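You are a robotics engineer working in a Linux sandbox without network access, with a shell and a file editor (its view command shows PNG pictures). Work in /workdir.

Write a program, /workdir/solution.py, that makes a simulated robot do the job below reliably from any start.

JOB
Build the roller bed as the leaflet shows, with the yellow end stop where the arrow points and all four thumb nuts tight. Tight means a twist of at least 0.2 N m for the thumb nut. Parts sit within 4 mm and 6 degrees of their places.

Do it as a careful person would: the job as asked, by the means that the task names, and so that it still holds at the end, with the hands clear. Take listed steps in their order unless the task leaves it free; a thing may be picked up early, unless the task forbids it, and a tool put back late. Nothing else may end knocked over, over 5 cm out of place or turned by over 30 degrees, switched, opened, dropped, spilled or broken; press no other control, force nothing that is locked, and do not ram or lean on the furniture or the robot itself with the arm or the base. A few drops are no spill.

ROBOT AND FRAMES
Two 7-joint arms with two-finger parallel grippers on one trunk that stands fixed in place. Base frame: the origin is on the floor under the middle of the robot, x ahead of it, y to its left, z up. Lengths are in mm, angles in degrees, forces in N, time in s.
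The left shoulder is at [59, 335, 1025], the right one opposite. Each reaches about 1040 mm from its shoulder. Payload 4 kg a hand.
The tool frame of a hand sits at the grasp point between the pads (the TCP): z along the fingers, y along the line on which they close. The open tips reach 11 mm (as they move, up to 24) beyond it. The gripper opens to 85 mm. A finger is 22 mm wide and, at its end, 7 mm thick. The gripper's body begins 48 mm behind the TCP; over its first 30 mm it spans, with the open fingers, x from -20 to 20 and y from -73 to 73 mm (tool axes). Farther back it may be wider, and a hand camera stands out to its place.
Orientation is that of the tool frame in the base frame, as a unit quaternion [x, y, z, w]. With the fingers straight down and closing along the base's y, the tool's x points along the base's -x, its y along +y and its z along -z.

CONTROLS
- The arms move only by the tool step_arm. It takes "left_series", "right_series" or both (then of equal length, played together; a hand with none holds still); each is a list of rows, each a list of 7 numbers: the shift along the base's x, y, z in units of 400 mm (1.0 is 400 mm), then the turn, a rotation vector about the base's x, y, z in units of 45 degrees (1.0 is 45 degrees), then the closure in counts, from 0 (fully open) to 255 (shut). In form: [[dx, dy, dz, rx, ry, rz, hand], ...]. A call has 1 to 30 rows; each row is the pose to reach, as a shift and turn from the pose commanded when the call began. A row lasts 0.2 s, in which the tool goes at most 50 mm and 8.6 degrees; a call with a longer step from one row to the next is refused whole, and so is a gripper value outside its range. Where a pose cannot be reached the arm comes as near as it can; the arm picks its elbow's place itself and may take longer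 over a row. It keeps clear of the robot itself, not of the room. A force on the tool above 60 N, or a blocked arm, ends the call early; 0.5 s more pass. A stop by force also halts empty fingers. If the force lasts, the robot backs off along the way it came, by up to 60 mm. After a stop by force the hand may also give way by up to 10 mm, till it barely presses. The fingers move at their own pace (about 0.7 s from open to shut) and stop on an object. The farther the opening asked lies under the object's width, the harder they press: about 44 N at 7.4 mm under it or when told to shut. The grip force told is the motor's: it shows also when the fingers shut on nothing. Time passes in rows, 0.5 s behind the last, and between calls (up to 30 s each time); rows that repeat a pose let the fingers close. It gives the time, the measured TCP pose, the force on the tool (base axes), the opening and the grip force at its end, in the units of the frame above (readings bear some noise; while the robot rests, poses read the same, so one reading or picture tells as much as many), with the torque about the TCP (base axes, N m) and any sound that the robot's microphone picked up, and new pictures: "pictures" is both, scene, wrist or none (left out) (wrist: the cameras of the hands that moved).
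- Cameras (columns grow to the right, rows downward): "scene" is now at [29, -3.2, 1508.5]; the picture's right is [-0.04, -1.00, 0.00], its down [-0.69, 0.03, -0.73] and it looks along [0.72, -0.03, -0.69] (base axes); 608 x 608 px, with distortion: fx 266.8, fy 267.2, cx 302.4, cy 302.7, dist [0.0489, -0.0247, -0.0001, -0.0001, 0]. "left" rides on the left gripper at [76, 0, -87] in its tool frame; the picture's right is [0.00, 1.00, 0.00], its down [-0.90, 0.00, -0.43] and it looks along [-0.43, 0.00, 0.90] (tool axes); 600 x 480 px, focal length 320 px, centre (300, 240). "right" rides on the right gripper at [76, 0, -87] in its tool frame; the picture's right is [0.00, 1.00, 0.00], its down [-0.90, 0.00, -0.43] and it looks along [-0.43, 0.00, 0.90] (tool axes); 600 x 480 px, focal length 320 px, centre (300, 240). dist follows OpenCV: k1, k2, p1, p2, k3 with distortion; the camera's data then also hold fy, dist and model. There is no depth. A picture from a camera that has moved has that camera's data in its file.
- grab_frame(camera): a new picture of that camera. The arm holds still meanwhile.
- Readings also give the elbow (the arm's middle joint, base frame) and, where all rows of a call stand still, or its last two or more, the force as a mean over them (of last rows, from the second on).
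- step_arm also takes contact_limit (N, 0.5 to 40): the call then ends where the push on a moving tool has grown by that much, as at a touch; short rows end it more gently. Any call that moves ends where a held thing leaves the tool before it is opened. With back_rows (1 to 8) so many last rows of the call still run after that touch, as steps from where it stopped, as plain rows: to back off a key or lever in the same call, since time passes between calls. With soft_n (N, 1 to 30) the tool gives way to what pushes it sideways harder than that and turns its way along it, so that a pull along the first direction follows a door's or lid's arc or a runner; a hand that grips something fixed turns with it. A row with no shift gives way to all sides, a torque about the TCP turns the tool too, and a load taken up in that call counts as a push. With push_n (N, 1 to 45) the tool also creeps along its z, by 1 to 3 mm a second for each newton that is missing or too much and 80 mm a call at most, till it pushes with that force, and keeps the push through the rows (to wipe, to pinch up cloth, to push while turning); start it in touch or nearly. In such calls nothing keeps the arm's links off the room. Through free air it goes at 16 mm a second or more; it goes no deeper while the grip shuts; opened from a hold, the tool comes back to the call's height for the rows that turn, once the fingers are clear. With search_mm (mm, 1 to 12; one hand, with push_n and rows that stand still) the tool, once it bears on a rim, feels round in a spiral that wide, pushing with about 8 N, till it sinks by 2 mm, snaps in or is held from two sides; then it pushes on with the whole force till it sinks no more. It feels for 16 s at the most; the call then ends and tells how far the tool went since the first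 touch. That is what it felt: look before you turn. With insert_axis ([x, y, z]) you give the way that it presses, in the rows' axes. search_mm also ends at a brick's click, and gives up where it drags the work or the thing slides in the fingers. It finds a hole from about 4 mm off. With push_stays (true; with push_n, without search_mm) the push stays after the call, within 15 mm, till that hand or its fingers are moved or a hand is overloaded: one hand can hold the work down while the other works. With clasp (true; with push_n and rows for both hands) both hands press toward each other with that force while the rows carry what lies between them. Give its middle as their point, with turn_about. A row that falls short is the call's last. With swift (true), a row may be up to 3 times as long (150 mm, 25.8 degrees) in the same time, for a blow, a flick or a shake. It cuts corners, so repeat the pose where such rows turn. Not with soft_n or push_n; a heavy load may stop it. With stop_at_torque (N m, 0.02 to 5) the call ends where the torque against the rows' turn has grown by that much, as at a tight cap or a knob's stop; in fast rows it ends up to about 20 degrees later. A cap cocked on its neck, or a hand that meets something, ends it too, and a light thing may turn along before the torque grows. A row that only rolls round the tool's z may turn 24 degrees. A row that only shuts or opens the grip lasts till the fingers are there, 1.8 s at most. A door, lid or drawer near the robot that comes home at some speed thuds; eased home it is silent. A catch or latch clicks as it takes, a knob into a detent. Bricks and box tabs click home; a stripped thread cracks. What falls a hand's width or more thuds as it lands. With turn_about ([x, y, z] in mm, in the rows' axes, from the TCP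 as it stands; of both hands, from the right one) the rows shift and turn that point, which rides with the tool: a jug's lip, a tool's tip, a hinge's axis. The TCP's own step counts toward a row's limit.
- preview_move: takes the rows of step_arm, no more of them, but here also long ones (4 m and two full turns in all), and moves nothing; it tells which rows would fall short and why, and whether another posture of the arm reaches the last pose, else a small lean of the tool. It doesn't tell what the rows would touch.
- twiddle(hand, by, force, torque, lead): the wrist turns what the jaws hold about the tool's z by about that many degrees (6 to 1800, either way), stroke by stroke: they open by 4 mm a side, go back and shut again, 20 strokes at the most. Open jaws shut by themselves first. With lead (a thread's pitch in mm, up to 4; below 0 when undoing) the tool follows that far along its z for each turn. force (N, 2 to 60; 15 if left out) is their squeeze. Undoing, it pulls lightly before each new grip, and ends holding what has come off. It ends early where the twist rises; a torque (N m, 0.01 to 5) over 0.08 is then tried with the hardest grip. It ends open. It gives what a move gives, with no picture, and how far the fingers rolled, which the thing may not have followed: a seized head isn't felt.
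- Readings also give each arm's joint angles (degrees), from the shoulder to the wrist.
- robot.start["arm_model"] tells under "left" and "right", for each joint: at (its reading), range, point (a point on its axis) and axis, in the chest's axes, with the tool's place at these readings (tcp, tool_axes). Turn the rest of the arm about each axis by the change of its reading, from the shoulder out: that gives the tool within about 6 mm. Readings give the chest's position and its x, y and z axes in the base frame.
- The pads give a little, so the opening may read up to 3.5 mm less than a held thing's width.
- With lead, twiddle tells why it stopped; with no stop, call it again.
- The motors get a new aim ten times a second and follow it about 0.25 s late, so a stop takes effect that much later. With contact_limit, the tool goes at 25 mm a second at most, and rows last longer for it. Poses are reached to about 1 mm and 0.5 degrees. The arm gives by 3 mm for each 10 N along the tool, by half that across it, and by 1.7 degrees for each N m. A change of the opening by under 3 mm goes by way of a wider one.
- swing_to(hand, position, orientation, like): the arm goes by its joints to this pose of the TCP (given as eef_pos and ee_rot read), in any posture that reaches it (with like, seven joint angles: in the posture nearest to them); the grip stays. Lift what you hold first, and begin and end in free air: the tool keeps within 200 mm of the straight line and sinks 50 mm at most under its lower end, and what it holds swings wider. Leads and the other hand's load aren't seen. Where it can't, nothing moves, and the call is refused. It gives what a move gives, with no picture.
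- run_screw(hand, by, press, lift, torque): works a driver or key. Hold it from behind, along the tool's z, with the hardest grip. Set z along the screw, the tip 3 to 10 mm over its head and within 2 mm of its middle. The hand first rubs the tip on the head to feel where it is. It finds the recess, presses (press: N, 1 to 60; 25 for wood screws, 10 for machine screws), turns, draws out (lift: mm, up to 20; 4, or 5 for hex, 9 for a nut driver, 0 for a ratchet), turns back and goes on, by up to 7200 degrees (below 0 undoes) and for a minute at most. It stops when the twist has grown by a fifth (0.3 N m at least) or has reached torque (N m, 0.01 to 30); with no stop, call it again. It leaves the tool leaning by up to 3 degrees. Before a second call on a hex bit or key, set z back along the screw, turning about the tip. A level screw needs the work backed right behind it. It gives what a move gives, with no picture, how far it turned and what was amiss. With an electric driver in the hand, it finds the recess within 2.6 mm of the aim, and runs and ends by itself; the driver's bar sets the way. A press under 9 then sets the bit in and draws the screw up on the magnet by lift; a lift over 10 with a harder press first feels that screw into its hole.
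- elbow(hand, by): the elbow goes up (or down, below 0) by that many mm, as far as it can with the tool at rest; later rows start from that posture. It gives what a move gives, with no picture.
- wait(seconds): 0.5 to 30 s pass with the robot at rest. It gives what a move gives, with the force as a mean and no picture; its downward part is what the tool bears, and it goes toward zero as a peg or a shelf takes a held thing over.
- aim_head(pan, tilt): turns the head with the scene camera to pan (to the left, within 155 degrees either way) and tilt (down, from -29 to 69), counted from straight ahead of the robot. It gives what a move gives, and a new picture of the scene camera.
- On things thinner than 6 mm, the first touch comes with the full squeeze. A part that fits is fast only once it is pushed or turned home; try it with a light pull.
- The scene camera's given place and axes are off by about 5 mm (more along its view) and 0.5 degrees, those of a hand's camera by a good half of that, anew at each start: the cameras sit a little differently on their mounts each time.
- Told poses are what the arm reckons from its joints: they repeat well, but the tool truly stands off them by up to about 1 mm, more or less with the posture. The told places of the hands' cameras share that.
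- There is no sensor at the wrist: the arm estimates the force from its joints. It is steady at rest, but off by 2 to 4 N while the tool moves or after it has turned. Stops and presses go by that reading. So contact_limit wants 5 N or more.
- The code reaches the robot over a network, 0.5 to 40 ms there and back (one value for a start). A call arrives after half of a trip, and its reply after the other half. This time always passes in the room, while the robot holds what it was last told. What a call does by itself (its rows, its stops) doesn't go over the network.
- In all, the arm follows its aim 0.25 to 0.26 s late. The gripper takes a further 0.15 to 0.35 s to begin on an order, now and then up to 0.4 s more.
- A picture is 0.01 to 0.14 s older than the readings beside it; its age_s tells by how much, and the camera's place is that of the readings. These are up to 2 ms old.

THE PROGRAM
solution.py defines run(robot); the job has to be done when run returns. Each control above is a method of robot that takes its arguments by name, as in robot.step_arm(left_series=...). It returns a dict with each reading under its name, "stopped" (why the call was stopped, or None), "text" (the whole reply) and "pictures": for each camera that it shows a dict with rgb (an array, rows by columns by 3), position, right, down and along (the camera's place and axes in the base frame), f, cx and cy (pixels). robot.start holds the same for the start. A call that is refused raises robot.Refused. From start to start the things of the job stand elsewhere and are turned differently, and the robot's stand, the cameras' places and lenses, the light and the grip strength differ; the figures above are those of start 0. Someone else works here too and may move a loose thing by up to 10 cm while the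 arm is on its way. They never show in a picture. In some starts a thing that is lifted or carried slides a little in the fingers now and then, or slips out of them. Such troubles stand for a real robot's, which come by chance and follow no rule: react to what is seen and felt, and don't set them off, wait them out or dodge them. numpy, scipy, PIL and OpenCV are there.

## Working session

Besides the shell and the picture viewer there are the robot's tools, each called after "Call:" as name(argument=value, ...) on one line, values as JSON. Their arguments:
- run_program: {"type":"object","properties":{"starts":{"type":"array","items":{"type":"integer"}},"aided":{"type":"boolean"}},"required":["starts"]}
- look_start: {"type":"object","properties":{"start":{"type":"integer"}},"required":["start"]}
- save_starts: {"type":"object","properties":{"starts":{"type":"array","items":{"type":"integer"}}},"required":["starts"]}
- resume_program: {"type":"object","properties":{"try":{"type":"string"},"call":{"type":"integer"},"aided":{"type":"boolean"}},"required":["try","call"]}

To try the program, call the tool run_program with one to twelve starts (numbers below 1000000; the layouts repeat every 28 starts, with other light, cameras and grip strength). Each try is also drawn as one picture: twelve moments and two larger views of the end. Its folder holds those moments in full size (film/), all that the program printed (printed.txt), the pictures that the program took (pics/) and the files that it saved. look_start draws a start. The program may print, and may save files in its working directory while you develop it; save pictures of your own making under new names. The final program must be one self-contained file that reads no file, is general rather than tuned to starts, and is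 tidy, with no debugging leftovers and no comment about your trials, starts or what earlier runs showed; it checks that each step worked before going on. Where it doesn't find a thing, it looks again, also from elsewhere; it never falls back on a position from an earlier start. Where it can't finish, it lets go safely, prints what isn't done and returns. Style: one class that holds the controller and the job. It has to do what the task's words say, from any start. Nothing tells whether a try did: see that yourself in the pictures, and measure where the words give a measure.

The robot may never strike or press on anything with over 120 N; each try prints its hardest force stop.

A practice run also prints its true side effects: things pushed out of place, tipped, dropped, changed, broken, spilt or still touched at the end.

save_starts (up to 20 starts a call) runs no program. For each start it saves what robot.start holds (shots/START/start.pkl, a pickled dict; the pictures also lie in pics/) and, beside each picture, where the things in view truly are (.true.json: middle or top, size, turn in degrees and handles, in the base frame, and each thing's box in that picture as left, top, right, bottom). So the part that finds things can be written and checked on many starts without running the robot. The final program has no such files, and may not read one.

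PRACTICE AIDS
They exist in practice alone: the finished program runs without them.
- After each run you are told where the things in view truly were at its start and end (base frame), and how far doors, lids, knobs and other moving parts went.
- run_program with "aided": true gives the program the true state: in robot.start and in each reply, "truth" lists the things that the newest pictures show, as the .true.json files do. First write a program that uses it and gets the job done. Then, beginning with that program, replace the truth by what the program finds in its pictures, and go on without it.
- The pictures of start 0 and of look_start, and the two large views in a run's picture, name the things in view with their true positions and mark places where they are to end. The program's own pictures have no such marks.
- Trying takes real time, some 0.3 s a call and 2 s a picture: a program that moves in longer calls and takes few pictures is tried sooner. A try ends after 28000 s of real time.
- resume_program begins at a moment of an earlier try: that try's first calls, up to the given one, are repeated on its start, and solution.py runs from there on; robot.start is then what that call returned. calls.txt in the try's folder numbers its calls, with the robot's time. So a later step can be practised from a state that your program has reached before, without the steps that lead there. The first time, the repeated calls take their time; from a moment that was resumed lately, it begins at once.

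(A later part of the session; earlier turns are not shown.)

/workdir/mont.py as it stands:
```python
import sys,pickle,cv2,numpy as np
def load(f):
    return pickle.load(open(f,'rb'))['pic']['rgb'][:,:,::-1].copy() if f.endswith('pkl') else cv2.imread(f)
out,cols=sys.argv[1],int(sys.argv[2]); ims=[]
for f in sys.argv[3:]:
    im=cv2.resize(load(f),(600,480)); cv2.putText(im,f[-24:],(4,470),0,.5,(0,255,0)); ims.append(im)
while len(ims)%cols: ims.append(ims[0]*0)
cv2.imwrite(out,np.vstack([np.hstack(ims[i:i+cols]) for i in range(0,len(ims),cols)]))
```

Call:
run_program(starts=[0,1,6,8,13,15,18,21], aided=true)

```text
start 0: the program ran to its end; ended at 25 s after 11 calls; force stops 0; side effects: none; picture: runs/009_start0/film.png
truly, at the start (base frame, mm): roller bed base middle [684.0, -26.0, 769.0], turned -91.0 degrees; notched rail middle [688.0, 181.0, 754.0], turned -2.0 degrees; keeper strip middle [682.0, 251.0, 751.0], turned -1.0 degrees; notched rail middle [701.0, -227.0, 754.0], turned -3.0 degrees; keeper strip middle [773.0, -280.0, 751.0], turned 1.0 degrees; roller middle [547.0, 381.0, 759.0], turned -91.0 degrees; roller middle [607.0, 381.0, 759.0], turned -91.0 degrees; roller middle [667.0, 380.0, 759.0], turned -91.0 degrees; roller middle [568.0, -440.0, 759.0], turned -74.0 degrees; roller middle [626.0, -423.0, 759.0], turned -74.0 degrees; roller middle [683.0, -407.0, 759.0], turned -74.0 degrees; end stop middle [546.0, 15.0, 756.0], turned -96.0 degrees; thumb nut middle [821.0, 299.0, 749.0], turned 4.0 degrees; thumb nut middle [750.0, 376.0, 749.0], turned 15.0 degrees; thumb nut middle [826.0, -367.0, 749.0], turned -19.0 degrees; thumb nut middle [769.0, -368.0, 749.0], turned 12.0 degrees
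truly, at the end (base frame, mm): roller bed base middle [684.0, -26.0, 769.0], turned -91.0 degrees; notched rail middle [688.0, 181.0, 754.0], turned -2.0 degrees; keeper strip middle [682.0, 251.0, 751.0], turned -1.0 degrees; notched rail middle [701.0, -227.0, 754.0], turned -3.0 degrees; keeper strip middle [773.0, -280.0, 751.0], turned 1.0 degrees; roller middle [547.0, 381.0, 759.0], turned -91.0 degrees; roller middle [607.0, 381.0, 759.0], turned -91.0 degrees; roller middle [667.0, 380.0, 759.0], turned -91.0 degrees; roller middle [568.0, -440.0, 759.0], turned -74.0 degrees; roller middle [626.0, -423.0, 759.0], turned -74.0 degrees; roller middle [683.0, -407.0, 759.0], turned -74.0 degrees; end stop middle [546.0, 15.0, 756.0], turned -96.0 degrees; thumb nut middle [821.0, 299.0, 749.0], turned 4.0 degrees; thumb nut middle [750.0, 376.0, 749.0], turned 15.0 degrees; thumb nut middle [826.0, -367.0, 749.0], turned -19.0 degrees; thumb nut middle [769.0, -368.0, 749.0], turned 12.0 degrees

start 1: the program ran to its end; ended at 26 s after 11 calls; force stops 0; side effects: none; picture: runs/009_start1/film.png
truly, at the start (base frame, mm): roller bed base middle [705.0, -26.0, 769.0], turned -93.0 degrees; notched rail middle [673.0, 178.0, 754.0], turned 1.0 degrees; keeper strip middle [722.0, 242.0, 751.0], turned 1.0 degrees; notched rail middle [708.0, -244.0, 754.0], turned 2.0 degrees; keeper strip middle [686.0, -292.0, 751.0], turned -2.0 degrees; roller middle [559.0, 405.0, 759.0], turned -90.0 degrees; roller middle [619.0, 404.0, 759.0], turned -90.0 degrees; roller middle [679.0, 404.0, 759.0], turned -90.0 degrees; roller middle [561.0, -470.0, 759.0], turned -65.0 degrees; roller middle [615.0, -445.0, 759.0], turned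 -65.0 degrees; roller middle [670.0, -419.0, 759.0], turned -65.0 degrees; end stop middle [554.0, -48.0, 756.0], turned -88.0 degrees; thumb nut middle [660.0, 294.0, 749.0], turned 10.0 degrees; thumb nut middle [744.0, 290.0, 749.0], turned 0.0 degrees; thumb nut middle [782.0, -355.0, 749.0], turned 5.0 degrees; thumb nut middle [881.0, -376.0, 749.0], turned -27.0 degrees
truly, at the end (base frame, mm): roller bed base middle [705.0, -26.0, 769.0], turned -93.0 degrees; notched rail middle [673.0, 178.0, 754.0], turned 1.0 degrees; keeper strip middle [722.0, 242.0, 751.0], turned 1.0 degrees; notched rail middle [708.0, -244.0, 754.0], turned 2.0 degrees; keeper strip middle [686.0, -292.0, 751.0], turned -2.0 degrees; roller middle [559.0, 405.0, 759.0], turned -90.0 degrees; roller middle [619.0, 404.0, 759.0], turned -90.0 degrees; roller middle [679.0, 404.0, 759.0], turned -90.0 degrees; roller middle [561.0, -470.0, 759.0], turned -65.0 degrees; roller middle [615.0, -445.0, 759.0], turned -65.0 degrees; roller middle [670.0, -419.0, 759.0], turned -65.0 degrees; end stop middle [554.0, -48.0, 756.0], turned -88.0 degrees; thumb nut middle [660.0, 294.0, 749.0], turned 10.0 degrees; thumb nut middle [744.0, 290.0, 749.0], turned 0.0 degrees; thumb nut middle [782.0, -355.0, 749.0], turned 5.0 degrees; thumb nut middle [881.0, -376.0, 749.0], turned -27.0 degrees

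start 6: the program ran to its end; ended at 26 s after 11 calls; force stops 0; side effects: none; picture: runs/009_start6/film.png
truly, at the start (base frame, mm): roller bed base middle [691.0, -37.0, 769.0], turned -85.0 degrees; notched rail middle [746.0, 165.0, 754.0], turned -1.0 degrees; keeper strip middle [743.0, 232.0, 751.0], turned 2.0 degrees; notched rail middle [713.0, -241.0, 754.0], turned -2.0 degrees; keeper strip middle [695.0, -285.0, 751.0], turned 0.0 degrees; roller middle [562.0, 344.0, 759.0], turned -87.0 degrees; roller middle [622.0, 347.0, 759.0], turned -87.0 degrees; roller middle [682.0, 350.0, 759.0], turned -87.0 degrees; roller middle [577.0, -448.0, 759.0], turned -77.0 degrees; roller middle [636.0, -435.0, 759.0], turned -77.0 degrees; roller middle [694.0, -422.0, 759.0], turned -77.0 degrees; end stop middle [546.0, -121.0, 756.0], turned -101.0 degrees; thumb nut middle [835.0, 293.0, 749.0], turned -13.0 degrees; thumb nut middle [887.0, -337.0, 749.0], turned 25.0 degrees; thumb nut middle [781.0, -401.0, 749.0], turned 25.0 degrees; roller rest middle [636.0, -435.0, 745.0], turned -77.0 degrees
truly, at the end (base frame, mm): roller bed base middle [691.0, -37.0, 769.0], turned -85.0 degrees; notched rail middle [746.0, 165.0, 754.0], turned -1.0 degrees; keeper strip middle [743.0, 232.0, 751.0], turned 2.0 degrees; notched rail middle [713.0, -241.0, 754.0], turned -2.0 degrees; keeper strip middle [695.0, -285.0, 751.0], turned 0.0 degrees; roller middle [562.0, 344.0, 759.0], turned -87.0 degrees; roller middle [622.0, 347.0, 759.0], turned -87.0 degrees; roller middle [682.0, 350.0, 759.0], turned -87.0 degrees; roller middle [577.0, -448.0, 759.0], turned -77.0 degrees; roller middle [636.0, -435.0, 759.0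], turned -77.0 degrees; roller middle [694.0, -422.0, 759.0], turned -77.0 degrees; end stop middle [546.0, -121.0, 756.0], turned -101.0 degrees; thumb nut middle [835.0, 293.0, 749.0], turned -13.0 degrees; thumb nut middle [789.0, 393.0, 749.0], turned -32.0 degrees; thumb nut middle [887.0, -337.0, 749.0], turned 25.0 degrees; thumb nut middle [781.0, -401.0, 749.0], turned 25.0 degrees

start 8: the program ran to its end; ended at 26 s after 11 calls; force stops 0; side effects: none; picture: runs/009_start8/film.png
truly, at the start (base frame, mm): roller bed base middle [692.0, -6.0, 769.0], turned -90.0 degrees; notched rail middle [700.0, 185.0, 754.0], turned 0.0 degrees; keeper strip middle [694.0, 233.0, 751.0], turned -1.0 degrees; notched rail middle [755.0, -214.0, 754.0], turned 5.0 degrees; keeper strip middle [675.0, -276.0, 751.0], turned 2.0 degrees; roller middle [573.0, 397.0, 759.0], turned -101.0 degrees; roller middle [632.0, 385.0, 759.0], turned -101.0 degrees; roller middle [691.0, 374.0, 759.0], turned -101.0 degrees; roller middle [570.0, -425.0, 759.0], turned -102.0 degrees; roller middle [629.0, -437.0, 759.0], turned -102.0 degrees; roller middle [688.0, -450.0, 759.0], turned -102.0 degrees; end stop middle [559.0, -7.0, 756.0], turned -79.0 degrees; thumb nut middle [813.0, 309.0, 749.0], turned -11.0 degrees; thumb nut middle [819.0, 382.0, 749.0], turned 28.0 degrees; thumb nut middle [773.0, -339.0, 749.0], turned 17.0 degrees; thumb nut middle [756.0, -430.0, 749.0], turned 15.0 degrees
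truly, at the end (base frame, mm): roller bed base middle [692.0, -6.0, 769.0], turned -90.0 degrees; notched rail middle [700.0, 185.0, 754.0], turned 0.0 degrees; keeper strip middle [694.0, 233.0, 751.0], turned -1.0 degrees; notched rail middle [755.0, -214.0, 754.0], turned 5.0 degrees; keeper strip middle [675.0, -276.0, 751.0], turned 2.0 degrees; roller middle [573.0, 397.0, 759.0], turned -101.0 degrees; roller middle [632.0, 385.0, 759.0], turned -101.0 degrees; roller middle [691.0, 374.0, 759.0], turned -101.0 degrees; roller middle [570.0, -425.0, 759.0], turned -102.0 degrees; roller middle [629.0, -437.0, 759.0], turned -102.0 degrees; roller middle [688.0, -450.0, 759.0], turned -102.0 degrees; end stop middle [559.0, -7.0, 756.0], turned -79.0 degrees; thumb nut middle [813.0, 309.0, 749.0], turned -11.0 degrees; thumb nut middle [773.0, -339.0, 749.0], turned 17.0 degrees; thumb nut middle [756.0, -430.0, 749.0], turned 15.0 degrees; roller rest middle [629.0, -437.0, 745.0], turned -102.0 degrees

start 13: the program ran to its end; ended at 26 s after 11 calls; force stops 0; side effects: none; picture: runs/009_start13/film.png
truly, at the start (base frame, mm): roller bed base middle [698.0, -31.0, 769.0], turned -90.0 degrees; notched rail middle [748.0, 177.0, 754.0], turned 0.0 degrees; keeper strip middle [704.0, 221.0, 751.0], turned -1.0 degrees; notched rail middle [688.0, -238.0, 754.0], turned 4.0 degrees; keeper strip middle [683.0, -294.0, 751.0], turned 4.0 degrees; roller middle [554.0, 394.0, 759.0], turned -83.0 degrees; roller middle [613.0, 401.0, 759.0], turned -83.0 degrees; roller middle [673.0, 409.0, 759.0], turned -83.0 degrees; roller middle [562.0, -416.0, 759.0], turned -98.0 degrees; roller middle [622.0, -425.0, 759.0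], turned -98.0 degrees; roller middle [681.0, -433.0, 759.0], turned -98.0 degrees; end stop middle [545.0, -67.0, 756.0], turned -86.0 degrees; thumb nut middle [845.0, 300.0, 749.0], turned 30.0 degrees; thumb nut middle [781.0, 279.0, 749.0], turned -6.0 degrees; thumb nut middle [815.0, -363.0, 749.0], turned 5.0 degrees; thumb nut middle [756.0, -382.0, 749.0], turned -24.0 degrees
truly, at the end (base frame, mm): roller bed base middle [698.0, -31.0, 769.0], turned -90.0 degrees; notched rail middle [748.0, 177.0, 754.0], turned 0.0 degrees; keeper strip middle [704.0, 221.0, 751.0], turned -1.0 degrees; notched rail middle [688.0, -238.0, 754.0], turned 4.0 degrees; keeper strip middle [683.0, -294.0, 751.0], turned 4.0 degrees; roller middle [554.0, 394.0, 759.0], turned -83.0 degrees; roller middle [613.0, 401.0, 759.0], turned -83.0 degrees; roller middle [673.0, 409.0, 759.0], turned -83.0 degrees; roller middle [562.0, -416.0, 759.0], turned -98.0 degrees; roller middle [622.0, -425.0, 759.0], turned -98.0 degrees; roller middle [681.0, -433.0, 759.0], turned -98.0 degrees; end stop middle [545.0, -67.0, 756.0], turned -86.0 degrees; thumb nut middle [845.0, 300.0, 749.0], turned 30.0 degrees; thumb nut middle [781.0, 279.0, 749.0], turned -6.0 degrees; thumb nut middle [815.0, -363.0, 749.0], turned 5.0 degrees; thumb nut middle [756.0, -382.0, 749.0], turned -24.0 degrees

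start 15: the program ran to its end; ended at 26 s after 11 calls; force stops 0; side effects: none; picture: runs/009_start15/film.png
truly, at the start (base frame, mm): roller bed base middle [692.0, -12.0, 769.0], turned -94.0 degrees; notched rail middle [682.0, 189.0, 754.0], turned 0.0 degrees; keeper strip middle [720.0, 250.0, 751.0], turned 0.0 degrees; notched rail middle [801.0, -226.0, 754.0], turned 6.0 degrees; keeper strip middle [681.0, -294.0, 751.0], turned 3.0 degrees; roller middle [548.0, 381.0, 759.0], turned -94.0 degrees; roller middle [608.0, 377.0, 759.0], turned -94.0 degrees; roller middle [668.0, 373.0, 759.0], turned -94.0 degrees; roller middle [557.0, -460.0, 759.0], turned -87.0 degrees; roller middle [617.0, -456.0, 759.0], turned -87.0 degrees; roller middle [677.0, -453.0, 759.0], turned -87.0 degrees; end stop middle [550.0, -85.0, 756.0], turned -94.0 degrees; thumb nut middle [726.0, 305.0, 749.0], turned 31.0 degrees; thumb nut middle [806.0, 362.0, 749.0], turned -15.0 degrees; thumb nut middle [876.0, -338.0, 749.0], turned 31.0 degrees; thumb nut middle [750.0, -408.0, 749.0], turned -34.0 degrees
truly, at the end (base frame, mm): roller bed base middle [692.0, -12.0, 769.0], turned -94.0 degrees; notched rail middle [682.0, 189.0, 754.0], turned 0.0 degrees; keeper strip middle [720.0, 250.0, 751.0], turned 0.0 degrees; notched rail middle [801.0, -226.0, 754.0], turned 6.0 degrees; keeper strip middle [681.0, -294.0, 751.0], turned 3.0 degrees; roller middle [548.0, 381.0, 759.0], turned -94.0 degrees; roller middle [608.0, 377.0, 759.0], turned -94.0 degrees; roller middle [668.0, 373.0, 759.0], turned -94.0 degrees; roller middle [557.0, -460.0, 759.0], turned -87.0 degrees; roller middle [617.0, -456.0, 759.0], turned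 -87.0 degrees; roller middle [677.0, -453.0, 759.0], turned -87.0 degrees; end stop middle [550.0, -85.0, 756.0], turned -94.0 degrees; thumb nut middle [726.0, 305.0, 749.0], turned 31.0 degrees; thumb nut middle [806.0, 362.0, 749.0], turned -15.0 degrees; thumb nut middle [876.0, -338.0, 749.0], turned 31.0 degrees; thumb nut middle [750.0, -408.0, 749.0], turned -34.0 degrees

start 18: the program ran to its end; ended at 26 s after 11 calls; force stops 0; side effects: none; picture: runs/009_start18/film.png
truly, at the start (base frame, mm): roller bed base middle [735.0, -36.0, 769.0], turned -85.0 degrees; notched rail middle [696.0, 188.0, 754.0], turned -5.0 degrees; keeper strip middle [700.0, 237.0, 751.0], turned 0.0 degrees; notched rail middle [704.0, -238.0, 754.0], turned -2.0 degrees; keeper strip middle [695.0, -296.0, 751.0], turned -2.0 degrees; roller middle [564.0, 348.0, 759.0], turned -77.0 degrees; roller middle [623.0, 362.0, 759.0], turned -77.0 degrees; roller middle [681.0, 376.0, 759.0], turned -77.0 degrees; roller middle [558.0, -426.0, 759.0], turned -86.0 degrees; roller middle [618.0, -421.0, 759.0], turned -86.0 degrees; roller middle [678.0, -417.0, 759.0], turned -86.0 degrees; end stop middle [567.0, -36.0, 756.0], turned -96.0 degrees; thumb nut middle [784.0, 296.0, 749.0], turned -22.0 degrees; thumb nut middle [841.0, -366.0, 749.0], turned 13.0 degrees; thumb nut middle [742.0, -436.0, 749.0], turned -20.0 degrees; roller rest middle [618.0, -421.0, 745.0], turned -86.0 degrees
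truly, at the end (base frame, mm): roller bed base middle [735.0, -36.0, 769.0], turned -85.0 degrees; notched rail middle [696.0, 188.0, 754.0], turned -5.0 degrees; keeper strip middle [700.0, 237.0, 751.0], turned 0.0 degrees; notched rail middle [704.0, -238.0, 754.0], turned -2.0 degrees; keeper strip middle [695.0, -296.0, 751.0], turned -2.0 degrees; roller middle [564.0, 348.0, 759.0], turned -77.0 degrees; roller middle [623.0, 362.0, 759.0], turned -77.0 degrees; roller middle [681.0, 376.0, 759.0], turned -77.0 degrees; roller middle [558.0, -426.0, 759.0], turned -86.0 degrees; roller middle [618.0, -421.0, 759.0], turned -86.0 degrees; roller middle [678.0, -417.0, 759.0], turned -86.0 degrees; end stop middle [567.0, -36.0, 756.0], turned -96.0 degrees; thumb nut middle [784.0, 296.0, 749.0], turned -22.0 degrees; thumb nut middle [778.0, 399.0, 749.0], turned 17.0 degrees; thumb nut middle [841.0, -366.0, 749.0], turned 13.0 degrees; thumb nut middle [742.0, -436.0, 749.0], turned -20.0 degrees

start 21: the program ran to its end; ended at 25 s after 11 calls; force stops 0; side effects: none; picture: runs/009_start21/film.png
truly, at the start (base frame, mm): roller bed base middle [684.0, -33.0, 769.0], turned -89.0 degrees; notched rail middle [692.0, 179.0, 754.0], turned -1.0 degrees; keeper strip middle [737.0, 231.0, 751.0], turned -5.0 degrees; notched rail middle [719.0, -234.0, 754.0], turned 1.0 degrees; keeper strip middle [713.0, -282.0, 751.0], turned 2.0 degrees; roller middle [549.0, 350.0, 759.0], turned -84.0 degrees; roller middle [608.0, 357.0, 759.0], turned -84.0 degrees; roller middle [668.0, 364.0, 759.0], turned -84.0 degrees; roller middle [542.0, -419.0, 759.0], turned -91.0 degrees; roller middle [602.0, -420.0, 759.0],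 turned -91.0 degrees; roller middle [662.0, -420.0, 759.0], turned -91.0 degrees; end stop middle [532.0, 15.0, 756.0], turned -91.0 degrees; thumb nut middle [858.0, 286.0, 749.0], turned -3.0 degrees; thumb nut middle [780.0, 318.0, 749.0], turned 1.0 degrees; thumb nut middle [718.0, -352.0, 749.0], turned -24.0 degrees; thumb nut middle [745.0, -451.0, 749.0], turned -22.0 degrees
truly, at the end (base frame, mm): roller bed base middle [684.0, -33.0, 769.0], turned -89.0 degrees; notched rail middle [692.0, 179.0, 754.0], turned -1.0 degrees; keeper strip middle [737.0, 231.0, 751.0], turned -5.0 degrees; notched rail middle [719.0, -234.0, 754.0], turned 1.0 degrees; keeper strip middle [713.0, -282.0, 751.0], turned 2.0 degrees; roller middle [549.0, 350.0, 759.0], turned -84.0 degrees; roller middle [608.0, 357.0, 759.0], turned -84.0 degrees; roller middle [668.0, 364.0, 759.0], turned -84.0 degrees; roller middle [542.0, -419.0, 759.0], turned -91.0 degrees; roller middle [602.0, -420.0, 759.0], turned -91.0 degrees; roller middle [662.0, -420.0, 759.0], turned -91.0 degrees; end stop middle [532.0, 15.0, 756.0], turned -91.0 degrees; thumb nut middle [858.0, 286.0, 749.0], turned -3.0 degrees; thumb nut middle [780.0, 318.0, 749.0], turned 1.0 degrees; thumb nut middle [718.0, -352.0, 749.0], turned -24.0 degrees; thumb nut middle [745.0, -451.0, 749.0], turned -22.0 degrees
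```

```bash
cd /workdir/runs; cut -c1-170 009_start6/log.txt; python3 ../mont.py ../pics/a.png 3 009_start{6,8,21}/s{l,r}0.pkl 009_start6/c{l,r}{0,1}.pkl 009_start{1,13}/sr0.pkl
```

```text
l t 8.8 [529.9, 250.1, 1109.8] [-0.1  0.1 -0.2] [ 0.14 -0.18 -0.08] F [-0.8, 3.6, -2.6] T [-0.66, -0.31, -0.24] w 85.1 0.1 J [14, 4, 1, 97, 8, 53, -17] None
r t 16.9 [530.4, -289.8, 1110.3] [0.4 0.2 0.3] [-0.05 -0.07  0.22] F [2.6, -2.4, -0.1] T [0.76, 0.21, 0.22] w 85.1 0.1 J [2, 3, -5, 98, 4, 52, -8] None
l t 21.0 [659.9, 119.9, 879.6] [-0.1 -0.1 -0.4] [-0.16 -0.03 -0.05] F [-1.3, 2.3, -1.4] T [-0.52, -0.1, 0.17] w 85.1 0.0 J [15, 53, -10, 54, 9, 73, 46] None
r t 21.0 [660.1, -190.0, 879.8] [ 0.1  0.  -0.2] [-0.   -0.    0.04] F [3.9, -1.1, -0.3] T [0.47, 0.31, 0.15] w 85.1 0.0 J [17, 50, 8, 61, -7, 70, -79] None
l t 25.6 [660.2, 119.8, 879.8] [ 0.2 -0.2 -0.2] [-0.07  0.09  0.05] F [-1.0, 2.6, -2.9] T [-0.49, -0.1, -0.04] w 85.1 0.0 J [27, 53, 20, 55, -16, 74, -81] None
r t 25.6 [660.2, -190.3, 880.2] [ 0.2 -0.3  0.2] [-0.25 -0.04 -0.11] F [3.1, 0.3, -2.1] T [0.21, 0.34, 0.15] w 85.1 0.1 J [3, 52, -23, 60, 19, 72, 46] None
```

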